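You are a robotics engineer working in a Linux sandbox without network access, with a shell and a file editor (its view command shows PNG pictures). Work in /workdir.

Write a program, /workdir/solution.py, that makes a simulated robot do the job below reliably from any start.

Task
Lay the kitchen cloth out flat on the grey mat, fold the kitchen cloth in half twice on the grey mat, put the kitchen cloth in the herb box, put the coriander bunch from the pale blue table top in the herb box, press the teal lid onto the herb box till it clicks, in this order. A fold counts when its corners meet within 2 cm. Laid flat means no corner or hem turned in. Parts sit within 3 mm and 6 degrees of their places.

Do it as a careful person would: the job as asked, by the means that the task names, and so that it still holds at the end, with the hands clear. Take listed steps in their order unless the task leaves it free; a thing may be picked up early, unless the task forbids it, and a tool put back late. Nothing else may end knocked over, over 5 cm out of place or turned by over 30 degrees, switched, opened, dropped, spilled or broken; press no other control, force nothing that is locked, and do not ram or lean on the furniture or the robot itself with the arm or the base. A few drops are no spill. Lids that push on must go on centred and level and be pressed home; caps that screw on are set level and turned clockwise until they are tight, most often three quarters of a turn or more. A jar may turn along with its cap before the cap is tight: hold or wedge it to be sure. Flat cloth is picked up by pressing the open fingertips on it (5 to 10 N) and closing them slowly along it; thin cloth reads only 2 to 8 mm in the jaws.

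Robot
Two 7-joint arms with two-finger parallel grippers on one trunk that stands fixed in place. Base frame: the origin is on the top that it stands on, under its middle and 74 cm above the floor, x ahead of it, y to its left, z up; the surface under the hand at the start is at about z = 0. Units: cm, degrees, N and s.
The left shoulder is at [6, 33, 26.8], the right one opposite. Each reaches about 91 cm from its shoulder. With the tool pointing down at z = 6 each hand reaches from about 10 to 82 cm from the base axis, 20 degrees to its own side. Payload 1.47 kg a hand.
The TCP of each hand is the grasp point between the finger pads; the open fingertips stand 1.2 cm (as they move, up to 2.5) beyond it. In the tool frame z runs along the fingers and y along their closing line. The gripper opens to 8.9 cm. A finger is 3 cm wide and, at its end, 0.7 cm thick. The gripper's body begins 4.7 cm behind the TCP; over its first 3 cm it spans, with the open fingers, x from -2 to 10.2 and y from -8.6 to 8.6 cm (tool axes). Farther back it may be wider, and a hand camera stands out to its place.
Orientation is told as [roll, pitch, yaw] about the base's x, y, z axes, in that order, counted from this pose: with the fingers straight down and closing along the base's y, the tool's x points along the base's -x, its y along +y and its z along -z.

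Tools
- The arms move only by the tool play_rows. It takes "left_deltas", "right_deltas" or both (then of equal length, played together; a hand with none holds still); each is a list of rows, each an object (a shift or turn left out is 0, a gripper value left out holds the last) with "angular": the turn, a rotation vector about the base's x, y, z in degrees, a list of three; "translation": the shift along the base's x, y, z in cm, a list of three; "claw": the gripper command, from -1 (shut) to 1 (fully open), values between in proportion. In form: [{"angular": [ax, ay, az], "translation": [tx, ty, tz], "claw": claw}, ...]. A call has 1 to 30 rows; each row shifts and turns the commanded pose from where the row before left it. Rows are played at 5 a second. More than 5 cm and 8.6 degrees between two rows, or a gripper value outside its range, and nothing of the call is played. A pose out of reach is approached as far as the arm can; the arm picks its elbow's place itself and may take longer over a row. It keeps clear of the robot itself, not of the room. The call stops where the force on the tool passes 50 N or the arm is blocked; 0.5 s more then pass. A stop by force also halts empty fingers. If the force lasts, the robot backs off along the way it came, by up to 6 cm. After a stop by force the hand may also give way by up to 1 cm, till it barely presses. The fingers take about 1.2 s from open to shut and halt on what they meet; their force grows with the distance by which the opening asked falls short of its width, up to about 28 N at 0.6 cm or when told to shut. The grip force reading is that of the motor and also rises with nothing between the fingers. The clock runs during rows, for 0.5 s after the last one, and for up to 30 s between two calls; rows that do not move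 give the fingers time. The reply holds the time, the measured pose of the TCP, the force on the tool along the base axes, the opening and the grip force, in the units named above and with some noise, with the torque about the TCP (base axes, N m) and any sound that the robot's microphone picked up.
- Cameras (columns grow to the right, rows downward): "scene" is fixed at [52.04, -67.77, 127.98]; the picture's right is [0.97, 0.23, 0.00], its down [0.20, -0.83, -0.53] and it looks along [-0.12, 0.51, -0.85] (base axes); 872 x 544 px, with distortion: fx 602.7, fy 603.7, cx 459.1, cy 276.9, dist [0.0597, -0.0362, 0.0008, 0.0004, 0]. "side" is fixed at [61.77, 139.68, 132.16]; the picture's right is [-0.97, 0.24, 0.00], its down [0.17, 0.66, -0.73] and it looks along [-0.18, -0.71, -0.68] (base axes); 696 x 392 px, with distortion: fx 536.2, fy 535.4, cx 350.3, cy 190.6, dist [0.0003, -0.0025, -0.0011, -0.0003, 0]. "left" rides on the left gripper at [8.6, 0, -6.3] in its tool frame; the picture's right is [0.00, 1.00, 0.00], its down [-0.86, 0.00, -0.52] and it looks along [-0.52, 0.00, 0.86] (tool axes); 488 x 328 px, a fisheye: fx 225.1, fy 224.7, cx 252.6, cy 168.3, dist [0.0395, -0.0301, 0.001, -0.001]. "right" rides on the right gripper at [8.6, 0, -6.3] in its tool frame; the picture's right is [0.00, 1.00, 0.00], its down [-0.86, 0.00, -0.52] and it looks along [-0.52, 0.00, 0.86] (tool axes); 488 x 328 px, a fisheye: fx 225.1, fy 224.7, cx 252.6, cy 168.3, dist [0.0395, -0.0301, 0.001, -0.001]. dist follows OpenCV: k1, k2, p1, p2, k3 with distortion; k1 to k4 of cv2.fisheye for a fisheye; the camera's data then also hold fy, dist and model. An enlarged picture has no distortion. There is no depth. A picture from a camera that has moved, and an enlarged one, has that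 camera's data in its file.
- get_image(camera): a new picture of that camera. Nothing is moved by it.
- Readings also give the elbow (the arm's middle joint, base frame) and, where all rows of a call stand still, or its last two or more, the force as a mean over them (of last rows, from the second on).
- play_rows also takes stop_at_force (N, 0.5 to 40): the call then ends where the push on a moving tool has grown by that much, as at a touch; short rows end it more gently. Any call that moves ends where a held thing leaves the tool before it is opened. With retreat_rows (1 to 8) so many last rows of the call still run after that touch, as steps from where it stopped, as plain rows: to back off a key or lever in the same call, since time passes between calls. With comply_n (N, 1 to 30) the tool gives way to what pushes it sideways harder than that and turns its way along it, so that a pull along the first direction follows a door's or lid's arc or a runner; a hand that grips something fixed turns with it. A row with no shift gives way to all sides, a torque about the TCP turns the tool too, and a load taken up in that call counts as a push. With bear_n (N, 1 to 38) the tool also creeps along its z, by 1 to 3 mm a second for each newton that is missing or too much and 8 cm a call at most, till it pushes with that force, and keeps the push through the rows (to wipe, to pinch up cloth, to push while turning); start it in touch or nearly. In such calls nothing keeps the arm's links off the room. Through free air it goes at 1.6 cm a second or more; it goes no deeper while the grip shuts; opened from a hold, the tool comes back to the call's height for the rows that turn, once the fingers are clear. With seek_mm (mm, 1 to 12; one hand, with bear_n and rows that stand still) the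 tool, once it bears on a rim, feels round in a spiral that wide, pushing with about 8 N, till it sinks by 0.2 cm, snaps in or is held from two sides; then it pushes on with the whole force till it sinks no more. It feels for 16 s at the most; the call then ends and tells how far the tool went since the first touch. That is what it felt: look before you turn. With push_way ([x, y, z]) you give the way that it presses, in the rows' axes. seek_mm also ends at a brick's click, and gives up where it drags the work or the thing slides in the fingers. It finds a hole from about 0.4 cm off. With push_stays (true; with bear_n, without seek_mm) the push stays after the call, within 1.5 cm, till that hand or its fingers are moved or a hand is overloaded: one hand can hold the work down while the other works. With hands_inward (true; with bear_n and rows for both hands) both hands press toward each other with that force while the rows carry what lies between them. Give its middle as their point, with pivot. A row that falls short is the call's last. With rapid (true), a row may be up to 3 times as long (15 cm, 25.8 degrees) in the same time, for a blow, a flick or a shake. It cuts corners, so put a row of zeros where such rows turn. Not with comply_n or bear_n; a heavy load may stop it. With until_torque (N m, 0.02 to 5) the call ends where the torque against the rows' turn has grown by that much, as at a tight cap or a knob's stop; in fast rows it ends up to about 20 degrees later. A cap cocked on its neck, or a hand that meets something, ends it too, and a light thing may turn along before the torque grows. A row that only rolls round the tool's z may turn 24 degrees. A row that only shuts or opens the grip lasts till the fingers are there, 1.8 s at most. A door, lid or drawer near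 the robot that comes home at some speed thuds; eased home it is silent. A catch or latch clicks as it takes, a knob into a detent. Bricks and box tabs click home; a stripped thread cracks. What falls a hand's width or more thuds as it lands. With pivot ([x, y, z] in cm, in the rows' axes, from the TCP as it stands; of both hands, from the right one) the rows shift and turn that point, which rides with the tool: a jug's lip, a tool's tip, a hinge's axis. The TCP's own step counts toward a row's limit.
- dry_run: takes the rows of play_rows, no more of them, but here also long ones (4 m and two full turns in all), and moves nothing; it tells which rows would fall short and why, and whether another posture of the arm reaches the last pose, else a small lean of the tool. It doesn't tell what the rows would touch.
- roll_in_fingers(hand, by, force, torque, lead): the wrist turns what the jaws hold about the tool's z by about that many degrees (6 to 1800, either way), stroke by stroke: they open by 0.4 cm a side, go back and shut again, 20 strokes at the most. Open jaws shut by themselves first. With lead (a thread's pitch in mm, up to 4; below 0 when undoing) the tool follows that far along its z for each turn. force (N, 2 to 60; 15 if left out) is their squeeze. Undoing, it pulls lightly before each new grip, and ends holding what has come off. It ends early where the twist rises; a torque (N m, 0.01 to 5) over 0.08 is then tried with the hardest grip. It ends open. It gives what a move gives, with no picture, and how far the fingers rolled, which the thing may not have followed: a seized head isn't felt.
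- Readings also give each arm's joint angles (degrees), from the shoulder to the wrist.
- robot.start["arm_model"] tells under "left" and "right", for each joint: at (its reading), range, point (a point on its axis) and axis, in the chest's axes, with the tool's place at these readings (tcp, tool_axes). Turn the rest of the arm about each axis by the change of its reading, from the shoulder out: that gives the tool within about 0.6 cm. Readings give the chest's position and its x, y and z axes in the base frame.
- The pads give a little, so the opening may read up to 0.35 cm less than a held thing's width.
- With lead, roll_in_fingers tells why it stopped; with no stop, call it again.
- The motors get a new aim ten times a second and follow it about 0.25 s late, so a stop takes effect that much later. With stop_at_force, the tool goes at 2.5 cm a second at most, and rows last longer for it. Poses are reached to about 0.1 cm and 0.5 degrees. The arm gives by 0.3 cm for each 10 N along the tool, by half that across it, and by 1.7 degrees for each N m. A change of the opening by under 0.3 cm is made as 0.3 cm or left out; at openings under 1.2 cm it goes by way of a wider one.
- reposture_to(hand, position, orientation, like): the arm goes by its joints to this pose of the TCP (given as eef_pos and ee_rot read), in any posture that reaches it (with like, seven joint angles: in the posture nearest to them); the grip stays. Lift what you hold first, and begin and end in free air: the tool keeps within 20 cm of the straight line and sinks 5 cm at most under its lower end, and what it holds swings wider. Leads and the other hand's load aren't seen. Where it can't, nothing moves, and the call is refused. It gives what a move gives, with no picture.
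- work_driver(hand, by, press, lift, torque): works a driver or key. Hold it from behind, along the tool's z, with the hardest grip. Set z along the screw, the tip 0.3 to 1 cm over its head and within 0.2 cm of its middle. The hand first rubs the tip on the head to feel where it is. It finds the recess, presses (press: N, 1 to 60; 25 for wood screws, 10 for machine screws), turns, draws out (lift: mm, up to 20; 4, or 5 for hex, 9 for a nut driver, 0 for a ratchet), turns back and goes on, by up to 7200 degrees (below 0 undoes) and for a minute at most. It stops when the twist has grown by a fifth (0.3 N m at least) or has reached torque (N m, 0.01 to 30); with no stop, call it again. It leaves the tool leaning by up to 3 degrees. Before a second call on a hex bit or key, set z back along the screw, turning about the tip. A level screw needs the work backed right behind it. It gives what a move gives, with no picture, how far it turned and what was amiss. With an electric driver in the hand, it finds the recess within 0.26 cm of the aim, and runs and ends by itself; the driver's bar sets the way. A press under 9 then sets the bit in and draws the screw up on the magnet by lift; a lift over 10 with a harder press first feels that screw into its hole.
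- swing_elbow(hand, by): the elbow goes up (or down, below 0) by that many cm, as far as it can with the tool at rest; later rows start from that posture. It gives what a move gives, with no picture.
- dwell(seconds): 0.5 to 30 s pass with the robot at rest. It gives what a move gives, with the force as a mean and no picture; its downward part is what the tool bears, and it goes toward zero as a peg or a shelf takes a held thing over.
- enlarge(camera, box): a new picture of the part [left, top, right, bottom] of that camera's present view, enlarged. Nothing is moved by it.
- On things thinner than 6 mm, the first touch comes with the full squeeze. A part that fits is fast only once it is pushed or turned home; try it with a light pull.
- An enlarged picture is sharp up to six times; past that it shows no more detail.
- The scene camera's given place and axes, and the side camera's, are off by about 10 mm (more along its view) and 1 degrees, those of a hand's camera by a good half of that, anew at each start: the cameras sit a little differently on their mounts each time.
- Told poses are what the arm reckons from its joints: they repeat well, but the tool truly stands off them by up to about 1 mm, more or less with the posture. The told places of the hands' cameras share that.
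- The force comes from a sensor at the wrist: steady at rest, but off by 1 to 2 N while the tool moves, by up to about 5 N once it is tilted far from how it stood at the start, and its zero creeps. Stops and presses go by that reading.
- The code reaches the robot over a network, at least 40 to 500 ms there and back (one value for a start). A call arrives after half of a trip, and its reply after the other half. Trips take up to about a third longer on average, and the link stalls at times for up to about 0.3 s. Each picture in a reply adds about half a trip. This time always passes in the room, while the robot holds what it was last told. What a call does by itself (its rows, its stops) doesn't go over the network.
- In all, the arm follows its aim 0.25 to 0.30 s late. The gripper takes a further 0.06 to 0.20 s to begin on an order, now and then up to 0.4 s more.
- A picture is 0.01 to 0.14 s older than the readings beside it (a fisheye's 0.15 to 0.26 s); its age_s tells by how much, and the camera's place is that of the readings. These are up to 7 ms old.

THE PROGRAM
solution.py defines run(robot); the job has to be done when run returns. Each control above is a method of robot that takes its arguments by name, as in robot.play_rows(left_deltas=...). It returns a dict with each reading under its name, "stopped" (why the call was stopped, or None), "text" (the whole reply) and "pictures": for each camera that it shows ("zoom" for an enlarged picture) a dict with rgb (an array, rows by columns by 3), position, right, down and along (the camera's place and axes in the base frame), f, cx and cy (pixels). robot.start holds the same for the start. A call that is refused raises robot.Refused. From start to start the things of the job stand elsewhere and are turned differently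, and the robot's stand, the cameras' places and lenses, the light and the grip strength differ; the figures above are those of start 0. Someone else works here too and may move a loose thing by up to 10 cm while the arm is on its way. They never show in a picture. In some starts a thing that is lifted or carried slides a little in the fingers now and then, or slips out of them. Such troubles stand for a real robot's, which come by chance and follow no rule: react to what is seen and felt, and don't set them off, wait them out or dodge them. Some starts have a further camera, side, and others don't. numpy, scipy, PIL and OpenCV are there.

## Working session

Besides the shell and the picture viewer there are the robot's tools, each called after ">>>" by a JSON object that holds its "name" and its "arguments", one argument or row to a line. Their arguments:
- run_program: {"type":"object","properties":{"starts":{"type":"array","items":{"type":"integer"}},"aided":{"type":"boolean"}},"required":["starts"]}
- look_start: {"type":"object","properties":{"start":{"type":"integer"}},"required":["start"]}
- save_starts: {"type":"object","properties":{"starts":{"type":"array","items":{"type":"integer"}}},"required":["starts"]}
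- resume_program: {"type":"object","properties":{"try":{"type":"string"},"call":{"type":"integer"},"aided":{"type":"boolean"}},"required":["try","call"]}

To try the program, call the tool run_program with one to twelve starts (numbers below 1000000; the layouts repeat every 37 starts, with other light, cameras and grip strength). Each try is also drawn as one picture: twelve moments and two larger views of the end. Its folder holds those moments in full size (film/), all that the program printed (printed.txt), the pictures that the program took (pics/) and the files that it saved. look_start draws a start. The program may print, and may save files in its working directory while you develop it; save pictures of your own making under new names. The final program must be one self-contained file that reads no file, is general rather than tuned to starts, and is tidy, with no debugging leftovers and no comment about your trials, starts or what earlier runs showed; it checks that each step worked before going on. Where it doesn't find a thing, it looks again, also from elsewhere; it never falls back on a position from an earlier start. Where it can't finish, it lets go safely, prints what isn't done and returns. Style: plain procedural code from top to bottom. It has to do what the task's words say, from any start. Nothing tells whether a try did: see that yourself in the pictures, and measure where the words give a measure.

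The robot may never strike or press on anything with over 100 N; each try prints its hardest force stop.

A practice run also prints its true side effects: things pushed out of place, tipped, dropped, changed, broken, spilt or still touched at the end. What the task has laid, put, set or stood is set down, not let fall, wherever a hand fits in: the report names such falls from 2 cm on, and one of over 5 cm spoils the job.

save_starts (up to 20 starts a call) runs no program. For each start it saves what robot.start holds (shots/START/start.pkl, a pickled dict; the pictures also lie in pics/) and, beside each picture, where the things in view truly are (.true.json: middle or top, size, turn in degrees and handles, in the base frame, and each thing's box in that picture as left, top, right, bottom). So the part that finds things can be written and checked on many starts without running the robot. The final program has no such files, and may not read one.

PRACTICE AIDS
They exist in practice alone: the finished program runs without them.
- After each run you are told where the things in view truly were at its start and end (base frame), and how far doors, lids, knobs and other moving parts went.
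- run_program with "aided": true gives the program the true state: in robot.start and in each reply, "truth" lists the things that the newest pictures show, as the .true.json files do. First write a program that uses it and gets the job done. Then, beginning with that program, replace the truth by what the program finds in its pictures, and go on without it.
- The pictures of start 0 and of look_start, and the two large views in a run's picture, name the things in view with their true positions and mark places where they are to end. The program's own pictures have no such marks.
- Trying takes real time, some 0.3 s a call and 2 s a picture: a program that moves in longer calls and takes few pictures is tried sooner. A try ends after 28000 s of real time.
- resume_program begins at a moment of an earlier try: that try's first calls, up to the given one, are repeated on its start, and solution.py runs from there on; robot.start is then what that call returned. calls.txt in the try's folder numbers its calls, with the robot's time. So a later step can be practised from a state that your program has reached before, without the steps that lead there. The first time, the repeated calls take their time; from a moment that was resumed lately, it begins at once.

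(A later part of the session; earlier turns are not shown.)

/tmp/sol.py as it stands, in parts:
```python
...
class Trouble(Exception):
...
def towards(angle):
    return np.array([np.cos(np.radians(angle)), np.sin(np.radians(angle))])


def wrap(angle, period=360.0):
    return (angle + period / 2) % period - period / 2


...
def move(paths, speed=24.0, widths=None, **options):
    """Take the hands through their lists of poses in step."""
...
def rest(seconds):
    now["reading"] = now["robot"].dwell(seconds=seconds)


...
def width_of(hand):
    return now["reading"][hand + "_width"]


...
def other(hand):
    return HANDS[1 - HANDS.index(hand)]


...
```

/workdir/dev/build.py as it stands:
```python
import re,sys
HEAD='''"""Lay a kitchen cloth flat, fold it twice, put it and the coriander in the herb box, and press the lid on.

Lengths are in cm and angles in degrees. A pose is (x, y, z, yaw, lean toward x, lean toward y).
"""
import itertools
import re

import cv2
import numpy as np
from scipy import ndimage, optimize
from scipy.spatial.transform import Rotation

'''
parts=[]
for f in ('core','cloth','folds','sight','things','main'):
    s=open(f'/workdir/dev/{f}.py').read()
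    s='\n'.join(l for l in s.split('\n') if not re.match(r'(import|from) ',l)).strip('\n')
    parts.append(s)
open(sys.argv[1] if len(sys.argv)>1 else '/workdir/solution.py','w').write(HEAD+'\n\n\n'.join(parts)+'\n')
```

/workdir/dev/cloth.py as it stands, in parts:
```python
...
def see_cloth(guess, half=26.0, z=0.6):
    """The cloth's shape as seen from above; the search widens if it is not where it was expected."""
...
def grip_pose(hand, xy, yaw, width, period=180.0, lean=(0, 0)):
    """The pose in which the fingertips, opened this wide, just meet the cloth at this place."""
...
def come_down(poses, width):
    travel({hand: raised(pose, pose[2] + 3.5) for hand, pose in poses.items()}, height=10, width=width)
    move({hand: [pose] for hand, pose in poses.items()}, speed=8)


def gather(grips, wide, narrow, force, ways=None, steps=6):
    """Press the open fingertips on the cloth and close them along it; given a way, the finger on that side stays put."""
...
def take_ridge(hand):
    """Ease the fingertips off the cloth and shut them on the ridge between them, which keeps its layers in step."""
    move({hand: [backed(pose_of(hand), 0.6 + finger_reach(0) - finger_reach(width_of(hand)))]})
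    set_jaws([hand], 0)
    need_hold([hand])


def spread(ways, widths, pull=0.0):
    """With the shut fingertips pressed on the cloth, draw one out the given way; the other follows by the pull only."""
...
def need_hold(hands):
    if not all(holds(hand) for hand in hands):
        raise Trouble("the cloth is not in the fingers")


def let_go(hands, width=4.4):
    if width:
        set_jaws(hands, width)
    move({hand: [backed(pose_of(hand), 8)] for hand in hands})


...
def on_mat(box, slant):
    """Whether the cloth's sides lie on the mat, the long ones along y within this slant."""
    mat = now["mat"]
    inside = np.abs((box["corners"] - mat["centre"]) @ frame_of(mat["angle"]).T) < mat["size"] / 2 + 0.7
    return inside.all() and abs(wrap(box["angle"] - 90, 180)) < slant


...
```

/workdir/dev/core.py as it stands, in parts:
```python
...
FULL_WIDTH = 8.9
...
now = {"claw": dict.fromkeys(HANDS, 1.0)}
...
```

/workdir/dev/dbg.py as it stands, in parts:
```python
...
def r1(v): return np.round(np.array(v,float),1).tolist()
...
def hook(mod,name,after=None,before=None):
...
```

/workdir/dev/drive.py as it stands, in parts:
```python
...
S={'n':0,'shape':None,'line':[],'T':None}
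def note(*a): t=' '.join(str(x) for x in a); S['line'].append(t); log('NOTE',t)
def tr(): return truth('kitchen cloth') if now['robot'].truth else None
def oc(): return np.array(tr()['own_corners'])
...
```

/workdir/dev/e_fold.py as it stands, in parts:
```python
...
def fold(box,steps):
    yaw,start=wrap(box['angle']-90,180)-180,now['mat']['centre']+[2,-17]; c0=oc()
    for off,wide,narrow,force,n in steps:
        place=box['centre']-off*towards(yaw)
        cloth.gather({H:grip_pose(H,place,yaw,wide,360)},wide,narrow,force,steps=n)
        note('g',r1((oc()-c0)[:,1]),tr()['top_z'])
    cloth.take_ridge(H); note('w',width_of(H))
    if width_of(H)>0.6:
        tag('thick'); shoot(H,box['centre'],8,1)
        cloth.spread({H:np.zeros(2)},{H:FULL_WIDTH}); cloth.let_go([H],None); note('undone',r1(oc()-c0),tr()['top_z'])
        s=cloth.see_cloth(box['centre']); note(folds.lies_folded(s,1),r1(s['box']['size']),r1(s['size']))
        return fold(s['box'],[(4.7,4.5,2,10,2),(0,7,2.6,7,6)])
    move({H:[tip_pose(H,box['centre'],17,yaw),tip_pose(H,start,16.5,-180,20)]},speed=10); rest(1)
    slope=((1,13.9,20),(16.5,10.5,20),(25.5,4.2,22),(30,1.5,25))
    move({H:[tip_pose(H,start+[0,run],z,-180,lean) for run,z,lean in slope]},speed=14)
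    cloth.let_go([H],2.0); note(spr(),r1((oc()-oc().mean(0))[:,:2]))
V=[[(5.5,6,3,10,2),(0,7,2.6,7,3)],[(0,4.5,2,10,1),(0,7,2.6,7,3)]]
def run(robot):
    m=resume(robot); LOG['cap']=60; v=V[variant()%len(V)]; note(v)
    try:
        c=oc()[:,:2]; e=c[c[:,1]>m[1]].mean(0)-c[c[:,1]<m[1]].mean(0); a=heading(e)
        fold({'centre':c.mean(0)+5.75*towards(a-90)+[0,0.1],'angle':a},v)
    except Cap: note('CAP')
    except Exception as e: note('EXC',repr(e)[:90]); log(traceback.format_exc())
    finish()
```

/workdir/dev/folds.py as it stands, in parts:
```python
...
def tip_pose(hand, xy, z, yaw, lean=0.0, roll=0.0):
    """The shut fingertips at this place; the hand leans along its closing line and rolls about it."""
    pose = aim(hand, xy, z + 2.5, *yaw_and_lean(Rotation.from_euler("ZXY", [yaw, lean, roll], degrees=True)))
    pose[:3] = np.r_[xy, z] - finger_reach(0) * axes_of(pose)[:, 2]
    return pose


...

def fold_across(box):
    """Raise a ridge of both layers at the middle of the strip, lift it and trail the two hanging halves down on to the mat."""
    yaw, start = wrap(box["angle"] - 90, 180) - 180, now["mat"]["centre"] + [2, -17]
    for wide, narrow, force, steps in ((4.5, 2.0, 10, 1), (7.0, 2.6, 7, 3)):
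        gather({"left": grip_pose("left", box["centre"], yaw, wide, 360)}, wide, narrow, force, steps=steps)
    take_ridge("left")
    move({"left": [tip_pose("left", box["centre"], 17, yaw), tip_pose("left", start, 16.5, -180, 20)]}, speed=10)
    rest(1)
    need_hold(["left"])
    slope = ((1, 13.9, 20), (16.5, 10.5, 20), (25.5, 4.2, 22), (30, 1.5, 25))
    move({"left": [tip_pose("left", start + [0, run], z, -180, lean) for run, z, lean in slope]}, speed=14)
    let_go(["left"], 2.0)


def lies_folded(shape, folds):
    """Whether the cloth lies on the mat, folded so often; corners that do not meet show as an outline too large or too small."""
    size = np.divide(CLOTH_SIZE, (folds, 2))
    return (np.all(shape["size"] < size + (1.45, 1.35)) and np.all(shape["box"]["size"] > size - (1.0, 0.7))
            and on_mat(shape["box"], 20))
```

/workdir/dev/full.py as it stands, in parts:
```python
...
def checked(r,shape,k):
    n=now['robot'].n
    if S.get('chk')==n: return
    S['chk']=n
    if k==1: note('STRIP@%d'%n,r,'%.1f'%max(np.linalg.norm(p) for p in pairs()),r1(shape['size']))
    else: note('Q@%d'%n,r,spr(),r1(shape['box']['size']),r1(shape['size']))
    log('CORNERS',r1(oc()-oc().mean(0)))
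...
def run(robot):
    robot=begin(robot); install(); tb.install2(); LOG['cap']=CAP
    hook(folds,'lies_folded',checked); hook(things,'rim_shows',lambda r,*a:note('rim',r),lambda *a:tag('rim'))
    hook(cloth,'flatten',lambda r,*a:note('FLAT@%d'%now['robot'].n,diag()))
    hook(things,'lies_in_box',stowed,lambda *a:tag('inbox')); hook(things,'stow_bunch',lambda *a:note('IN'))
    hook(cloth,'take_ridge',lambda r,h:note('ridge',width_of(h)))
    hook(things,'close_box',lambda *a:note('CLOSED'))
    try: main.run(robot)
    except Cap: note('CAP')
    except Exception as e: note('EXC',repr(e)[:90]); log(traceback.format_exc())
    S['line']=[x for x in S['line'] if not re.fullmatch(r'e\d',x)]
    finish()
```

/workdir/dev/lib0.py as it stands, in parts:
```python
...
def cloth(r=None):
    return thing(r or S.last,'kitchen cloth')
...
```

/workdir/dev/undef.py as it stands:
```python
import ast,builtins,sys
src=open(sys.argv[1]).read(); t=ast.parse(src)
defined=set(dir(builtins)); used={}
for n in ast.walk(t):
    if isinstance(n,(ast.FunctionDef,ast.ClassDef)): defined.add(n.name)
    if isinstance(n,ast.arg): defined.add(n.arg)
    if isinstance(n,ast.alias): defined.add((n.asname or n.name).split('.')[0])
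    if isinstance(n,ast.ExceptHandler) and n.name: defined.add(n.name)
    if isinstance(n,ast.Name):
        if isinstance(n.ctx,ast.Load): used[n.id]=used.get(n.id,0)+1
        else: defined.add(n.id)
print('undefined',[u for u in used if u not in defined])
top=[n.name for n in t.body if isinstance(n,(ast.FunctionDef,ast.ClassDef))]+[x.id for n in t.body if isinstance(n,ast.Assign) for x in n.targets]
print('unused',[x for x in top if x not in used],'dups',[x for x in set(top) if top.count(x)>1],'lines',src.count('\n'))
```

>>> {"name": "resume_program", "arguments": {
  "try": "165_start4",
  "call": 99,
  "aided": true
}}

```text
start 4: the program ran to its end; ended at 243 s after 19 calls; force stops 0; side effects: none; picture: runs/178_start4/film.png
truly, at the start (base frame, cm): kitchen cloth middle [23.2, 41.8, 1.7], its own corners [[16.8, 34.8, 0.1], [25.2, 31.7, 0.1], [29.5, 47.7, 0.1], [17.4, 52.8, 0.2]], 32% lying open; grey mat top [36.4, 8.0, 0.3], turned -90.0 degrees; herb box top [47.1, -27.7, 0.4], turned 24.0 degrees; coriander bunch middle [10.6, -13.5, 1.7], turned -72.0 degrees; herb box middle [47.1, -27.7, 3.5], turned 24.0 degrees; herb box lid middle [54.4, 41.9, 1.8], turned -167.0 degrees
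truly, at the end (base frame, cm): kitchen cloth middle [38.4, 15.9, 0.7], its own corners [[32.6, 7.6, 0.5], [32.6, 8.9, 1.4], [32.2, 8.8, 0.5], [32.7, 7.7, 0.4]], 27% lying open; grey mat top [36.4, 8.0, 0.3], turned -90.0 degrees; herb box top [47.1, -27.7, 0.4], turned 24.0 degrees; coriander bunch middle [10.6, -13.5, 1.7], turned -72.0 degrees; herb box middle [47.1, -27.7, 3.5], turned 24.0 degrees; herb box lid middle [54.4, 41.9, 1.8], turned -167.0 degrees; rack post middle [34.4, -45.0, 10.1], turned -90.0 degrees; rack post middle [40.4, -45.0, 10.1], turned -90.0 degrees; rack post middle [28.4, -45.0, 10.1], turned -90.0 degrees; rack post middle [22.4, -45.0, 10.1], turned -90.0 degrees; post holder middle [31.4, -45.0, 1.8], turned -90.0 degrees; yellow basket middle [33.4, -59.5, 3.1], turned 0.0 degrees
[(0, 4.5, 2, 10, 1), (0, 7, 2.6, 7, 3)] g [0.9, 1.0, -1.3, -1.3] 2.6 g [2.8, 3.1, -3.4, -3.4] 4.0 w 0.4 spread 1.6 1.3 [[0.1, -0.7], [0.1, 0.7], [-0.3, 0.6], [0.2, -0.5]] t 243.3 calls 17
```

```bash
cd /workdir/dev; python3 show.py 177 all 3 420
```

```text
(no output)
```

View /tmp/m.png

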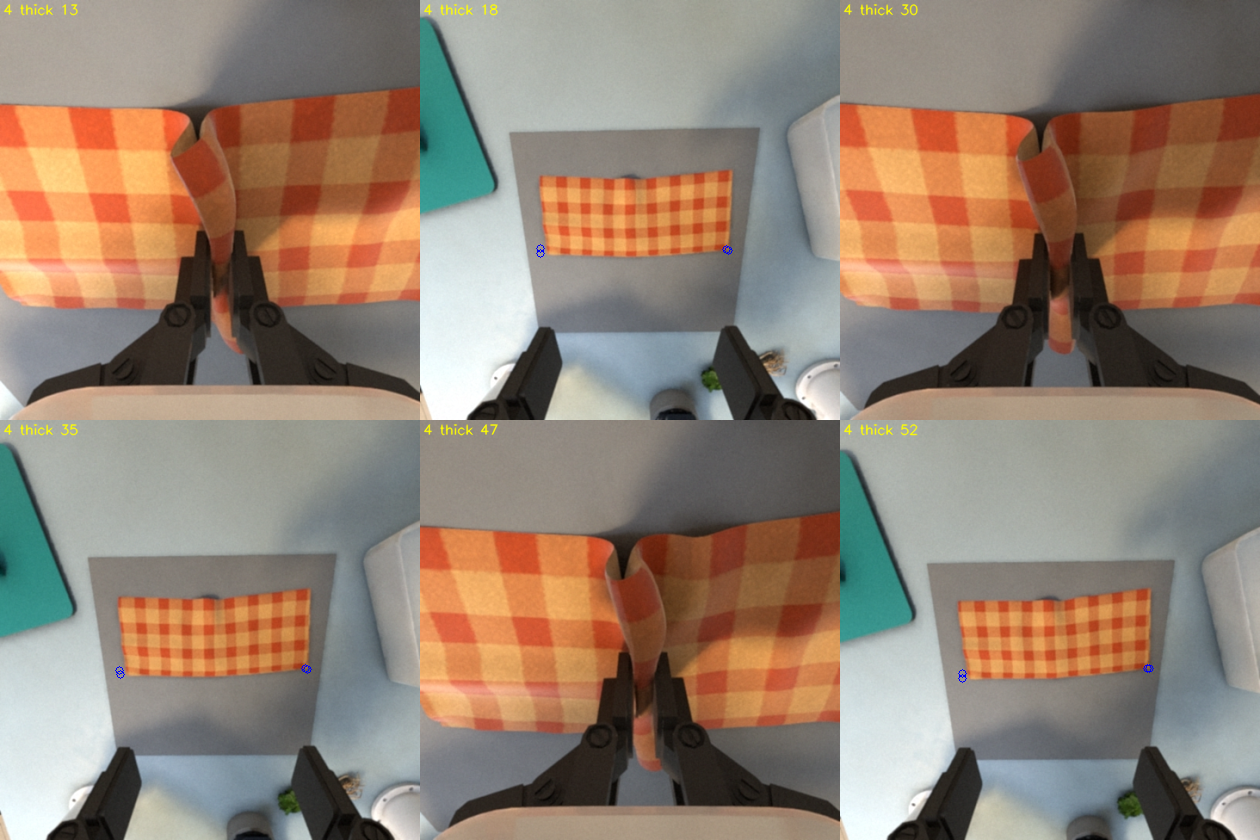

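```bash
cd /workdir/dev; python3 - <<'E'
s=open('e_fold.py').read()
s=s.replace("""        s=cloth.see_cloth(box['centre']); note(folds""","""        cloth.come_down({H:grip_pose(H,box['centre']-4.5*towards(yaw),yaw,2,360)},2); cloth.spread({H:np.zeros(2)},{H:7}); cloth.let_go([H],None); note('undone',r1(oc()-c0),tr()['top_z'])
        s=cloth.see_cloth(box['centre']); note(folds""").replace("LOG['cap']=60","LOG['cap']=50")
s=s.replace("return fold(s['box'],[(4.7,4.5,2,10,2),(0,7,2.6,7,6)])","return fold(s['box'],[(3,4.5,2.5,10,2),(0,5,2.6,7,3),(0,4.5,2.6,7,3)])")
s=s.replace("V=[[(5.5,6,3,10,2),(0,7,2.6,7,3)],[(0,4.5,2,10,1),(0,7,2.6,7,3)]]","V=[[(5.5,6,3,10,2),(0,5,2.6,7,3),(0,4.5,2.6,7,3)],[(5.5,6,3,10,2),(0,5.5,2.6,7,6)],[(5.5,6,3,10,2),(0,7,2.6,7,6)]]")
open('e_fold.py','w').write(s)
E
cp e_fold.py ../solution.py; rm -f /tmp/variant.txt
```

```text
(no output)
```

>>> {"name": "resume_program", "arguments": {
  "try": "165_start4",
  "call": 99,
  "aided": true
}}

```text
start 4: the program ran to its end; ended at 285 s after 52 calls; force stops 0; side effects: hb cloth is still touched; picture: runs/179_start4/film.png
truly, at the start (base frame, cm): kitchen cloth middle [23.2, 41.8, 1.7], its own corners [[16.8, 34.8, 0.1], [25.2, 31.7, 0.1], [29.5, 47.7, 0.1], [17.4, 52.8, 0.2]], 32% lying open; grey mat top [36.4, 8.0, 0.3], turned -90.0 degrees; herb box top [47.1, -27.7, 0.4], turned 24.0 degrees; coriander bunch middle [10.6, -13.5, 1.7], turned -72.0 degrees; herb box middle [47.1, -27.7, 3.5], turned 24.0 degrees; herb box lid middle [54.4, 41.9, 1.8], turned -167.0 degrees
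truly, at the end (base frame, cm): kitchen cloth middle [41.7, 6.5, 0.5], its own corners [[36.2, -9.9, 0.4], [36.3, -9.1, 1.0], [36.4, 22.3, 0.6], [35.6, 22.6, 0.4]], 50% lying open; grey mat top [36.4, 8.0, 0.3], turned -90.0 degrees; herb box top [47.1, -27.7, 0.4], turned 24.0 degrees; coriander bunch middle [10.6, -13.5, 1.7], turned -72.0 degrees; herb box middle [47.1, -27.7, 3.5], turned 24.0 degrees; herb box lid middle [54.4, 41.9, 1.8], turned -167.0 degrees; rack post middle [34.4, -45.0, 10.1], turned -90.0 degrees; rack post middle [40.4, -45.0, 10.1], turned -90.0 degrees; rack post middle [28.4, -45.0, 10.1], turned -90.0 degrees; rack post middle [22.4, -45.0, 10.1], turned -90.0 degrees; post holder middle [31.4, -45.0, 1.8], turned -90.0 degrees; yellow basket middle [33.4, -59.5, 3.1], turned 0.0 degrees
[(5.5, 6, 3, 10, 2), (0, 5, 2.6, 7, 3), (0, 4.5, 2.6, 7, 3)] g [0.6, 0.6, -0.9, -0.9] 2.4 g [1.3, 1.7, -2.0, -1.9] 3.0 g [2.0, 2.4, -2.8, -2.7] 3.4 w 1.0 undone [[1.6, -0.7, 0.0], [1.5, -0.4, 0.0], [1.1, -1.0, 0.0], [1.1, -0.8, 0.0]] 1.9 undone [[1.5, -0.9, 0.0], [1.4, -0.5, -0.1], [1.1, -1.3, 0.0], [1.1, -1.0, 0.0]] 1.2 [0.5] True [32.0, 12.9] [32.4, 13.5] g [0.5, 0.5, -0.9, -1.0] 2.5 g [1.3, 1.3, -2.0, -2.1] 3.1 g [1.9, 1.9, -2.8, -2.9] 3.4 w 0.84 undone [[0.9, -0.7, 0.0], [0.9, -0.7, 0.0], [0.7, -0.5, 0.0], [0.6, -0.6, 0.0]] 1.5 CAP t 285.3 calls 50
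```

>>> {"name": "resume_program", "arguments": {
  "try": "165_start4",
  "call": 99,
  "aided": true
}}

```text
start 4: the program ran to its end; ended at 243 s after 19 calls; force stops 0; side effects: none; picture: runs/180_start4/film.png
truly, at the start (base frame, cm): kitchen cloth middle [23.2, 41.8, 1.7], its own corners [[16.8, 34.8, 0.1], [25.2, 31.7, 0.1], [29.5, 47.7, 0.1], [17.4, 52.8, 0.2]], 32% lying open; grey mat top [36.4, 8.0, 0.3], turned -90.0 degrees; herb box top [47.1, -27.7, 0.4], turned 24.0 degrees; coriander bunch middle [10.6, -13.5, 1.7], turned -72.0 degrees; herb box middle [47.1, -27.7, 3.5], turned 24.0 degrees; herb box lid middle [54.4, 41.9, 1.8], turned -167.0 degrees
truly, at the end (base frame, cm): kitchen cloth middle [38.9, 15.1, 0.7], its own corners [[33.4, 5.2, 0.4], [33.4, 7.3, 1.3], [33.4, 9.0, 0.4], [33.6, 7.8, 0.4]], 29% lying open; grey mat top [36.4, 8.0, 0.3], turned -90.0 degrees; herb box top [47.1, -27.7, 0.4], turned 24.0 degrees; coriander bunch middle [10.6, -13.5, 1.7], turned -72.0 degrees; herb box middle [47.1, -27.7, 3.5], turned 24.0 degrees; herb box lid middle [54.4, 41.9, 1.8], turned -167.0 degrees; rack post middle [34.4, -45.0, 10.1], turned -90.0 degrees; rack post middle [40.4, -45.0, 10.1], turned -90.0 degrees; rack post middle [28.4, -45.0, 10.1], turned -90.0 degrees; rack post middle [22.4, -45.0, 10.1], turned -90.0 degrees; post holder middle [31.4, -45.0, 1.8], turned -90.0 degrees; yellow basket middle [33.4, -59.5, 3.1], turned 0.0 degrees
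[(5.5, 6, 3, 10, 2), (0, 5.5, 2.6, 7, 6)] g [0.6, 0.6, -0.9, -0.9] 2.4 g [1.3, 2.1, -2.2, -2.2] 3.4 w 0.6 spread 3.8 3.8 [[-0.0, -2.1], [-0.0, -0.0], [-0.0, 1.7], [0.2, 0.5]] t 243.3 calls 17
```

>>> {"name": "resume_program", "arguments": {
  "try": "165_start4",
  "call": 99,
  "aided": true
}}

```text
start 4: the program ran to its end; ended at 283 s after 46 calls; force stops 0; side effects: none; picture: runs/181_start4/film.png
truly, at the start (base frame, cm): kitchen cloth middle [23.2, 41.8, 1.7], its own corners [[16.8, 34.8, 0.1], [25.2, 31.7, 0.1], [29.5, 47.7, 0.1], [17.4, 52.8, 0.2]], 32% lying open; grey mat top [36.4, 8.0, 0.3], turned -90.0 degrees; herb box top [47.1, -27.7, 0.4], turned 24.0 degrees; coriander bunch middle [10.6, -13.5, 1.7], turned -72.0 degrees; herb box middle [47.1, -27.7, 3.5], turned 24.0 degrees; herb box lid middle [54.4, 41.9, 1.8], turned -167.0 degrees
truly, at the end (base frame, cm): kitchen cloth middle [38.9, 16.0, 0.8], its own corners [[34.8, 5.9, 0.4], [33.5, 7.9, 1.2], [32.4, 10.5, 1.0], [33.5, 8.5, 0.4]], 28% lying open; grey mat top [36.4, 8.0, 0.3], turned -90.0 degrees; herb box top [47.1, -27.7, 0.4], turned 24.0 degrees; coriander bunch middle [10.6, -13.5, 1.7], turned -72.0 degrees; herb box middle [47.1, -27.7, 3.5], turned 24.0 degrees; herb box lid middle [54.4, 41.9, 1.8], turned -167.0 degrees; rack post middle [34.4, -45.0, 10.1], turned -90.0 degrees; rack post middle [40.4, -45.0, 10.1], turned -90.0 degrees; rack post middle [28.4, -45.0, 10.1], turned -90.0 degrees; rack post middle [22.4, -45.0, 10.1], turned -90.0 degrees; post holder middle [31.4, -45.0, 1.8], turned -90.0 degrees; yellow basket middle [33.4, -59.5, 3.1], turned 0.0 degrees
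[(5.5, 6, 3, 10, 2), (0, 7, 2.6, 7, 6)] g [0.6, 0.6, -0.9, -0.9] 2.4 g [2.4, 2.6, -3.1, -3.1] 3.4 w 0.84 undone [[1.8, -0.6, 0.0], [1.8, -0.4, 0.0], [1.1, -0.7, 0.0], [1.0, -0.6, 0.0]] 2.0 undone [[1.9, -0.7, 0.0], [1.9, -0.5, 0.0], [1.1, -0.9, 0.0], [1.0, -0.8, 0.0]] 1.2 [0.51] True [31.9, 12.9] [32.4, 13.6] g [0.3, 0.3, -0.8, -0.8] 2.2 g [1.3, 1.3, -1.8, -1.7] 3.2 g [2.1, 2.1, -2.6, -2.6] 4.0 w 0.56 spread 5.2 5.2 [[1.2, -2.3], [-0.0, -0.3], [-1.1, 2.3], [-0.0, 0.3]] t 283.1 calls 44
```

```bash
cd /workdir/dev; python3 - <<'E'
s=open('folds.py').read()
old=s[s.index('def fold_across'):s.index('    rest(1)\n    need_hold(["left"])')]
new='''def raise_ridge(box):
    """Grip a ridge of both layers across the strip's middle; a thick one has toppled, and is smoothed out and raised anew."""
    for offset in (0, 3, -3):
        yaw = wrap(box["angle"] - 90, 180) - 180
        gather({"left": grip_pose("left", box["centre"] + offset * towards(yaw), yaw, 4.5, 360)}, 4.5, 2.0, 10, steps=2)
        gather({"left": grip_pose("left", box["centre"], yaw, 7.0, 360)}, 7.0, 2.6, 7, steps=4)
        take_ridge("left")
        if width_of("left") < 0.5:
            return box["centre"], yaw
        spread({"left": np.zeros(2)}, {"left": FULL_WIDTH})
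        let_go(["left"], None)
        box = see_cloth(box["centre"])["box"]
    raise Trouble("no ridge stands up across the strip")


def fold_across(box):
    """Lift the strip by a ridge across its middle and trail the two hanging halves down on to the mat, one on the other."""
    place, yaw = raise_ridge(box)
    start = now["mat"]["centre"] + [2, -17]
    move({"left": [tip_pose("left", place, 17, yaw), tip_pose("left", start, 16.5, -180, 20)]}, speed=10)
'''
s=s.replace(old,new)
s=s.replace('''            and on_mat(shape["box"], 20))''','''            and shape["area"] > np.prod(size) + 8 * (folds - 1) and on_mat(shape["box"], 20))''')
open('folds.py','w').write(s)
s=open('full.py').read()
s=s.replace('CAP=200','CAP=230')
s=s.replace("r1(shape['box']['size']),r1(shape['size']))","r1(shape['box']['size']),r1(shape['size']),'%.0f'%shape['area'])")
s=s.replace("    hook(things,'close_box'","""    hook(cloth,'gather',lambda r,g,w,*a,**k:note('g',r1((oc()-S['c0'])[:,1]),tr()['top_z']) if 'steps' in k else None)
    hook(folds,'raise_ridge',None,lambda b:S.update(c0=oc()))
    hook(things,'close_box'""")
open('full.py','w').write(s)
E
grep -n "def hook" -A16 dbg.py; grep -h "SEEN" ../runs/165_start*/log.txt | awk '$4>395 && $4<440' | cut -c1-60 | head -20
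```

```text
63:def hook(mod,name,after=None,before=None):
64-    f=getattr(mod,name)
65-    def g(*a,**k):
66-        if before: before(*a,**k)
67-        r=f(*a,**k)
68-        if after: after(r,*a,**k)
69-        return r
70-    import sys
71-    for m in list(sys.modules.values()):
72-        if getattr(m,'__file__',None) and '/workdir/' in m.__file__ and getattr(m,name,None) is f: setattr(m,name,g)
SEEN 5 area 420 [32.6, 12.7] gaps [0.3, 0.5, 0.0, 0.0] diag 
SEEN 4 area 423 [32.6, 12.8] gaps [0.7, 0.4, 0.1, 0.1] diag 
SEEN 6 area 426 [32.7, 12.9] gaps [0.4, 0.4, 0.1, 0.2] diag 
SEEN 5 area 422 [32.4, 12.8] gaps [0.4, 0.4, 0.1, 0.0] diag 
SEEN 6 area 421 [32.5, 12.9] gaps [0.5, 0.6, 0.1, 0.1] diag 
SEEN 5 area 426 [32.7, 12.9] gaps [0.7, 0.7, 0.2, 0.1] diag 
SEEN 7 area 427 [32.9, 12.9] gaps [0.4, 0.7, 0.1, 1.2] diag 
SEEN 4 area 424 [32.6, 12.9] gaps [0.4, 0.5, 0.2, 0.4] diag 
SEEN 4 area 423 [32.4, 12.9] gaps [0.5, 0.6, 0.1, 0.1] diag 
```

```bash
cd /workdir/dev; python3 - <<'E'
s=open('folds.py').read()
old=s[s.index('def raise_ridge'):s.index('def fold_across')]
new='''def raise_ridge(box):
    """Grip a ridge of both layers across the strip's middle; a thick one has toppled, and is smoothed out and raised anew."""
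    for attempt, offset in enumerate((0, 3, -3)):
        if attempt:
            spread({"left": np.zeros(2)}, {"left": FULL_WIDTH})
            let_go(["left"], None)
            box = see_cloth(box["centre"])["box"]
        yaw = wrap(box["angle"] - 90, 180) - 180
        gather({"left": grip_pose("left", box["centre"] + offset * towards(yaw), yaw, 4.5, 360)}, 4.5, 2.0, 10, steps=2)
        gather({"left": grip_pose("left", box["centre"], yaw, 7.0, 360)}, 7.0, 2.6, 7, steps=4)
        take_ridge("left")
        if width_of("left") < 0.5:
            break
    return box["centre"], yaw


'''
s=s.replace(old,new)
s=s.replace('shape["area"] > np.prod(size) + 8 * (folds - 1)','shape["area"] > (400, 216)[folds - 1]')
open('folds.py','w').write(s)
E
python3 build.py && python3 undef.py ../solution.py; cp full.py ../solution.py
```

```text
undefined []
unused [] dups [] lines 1551
```

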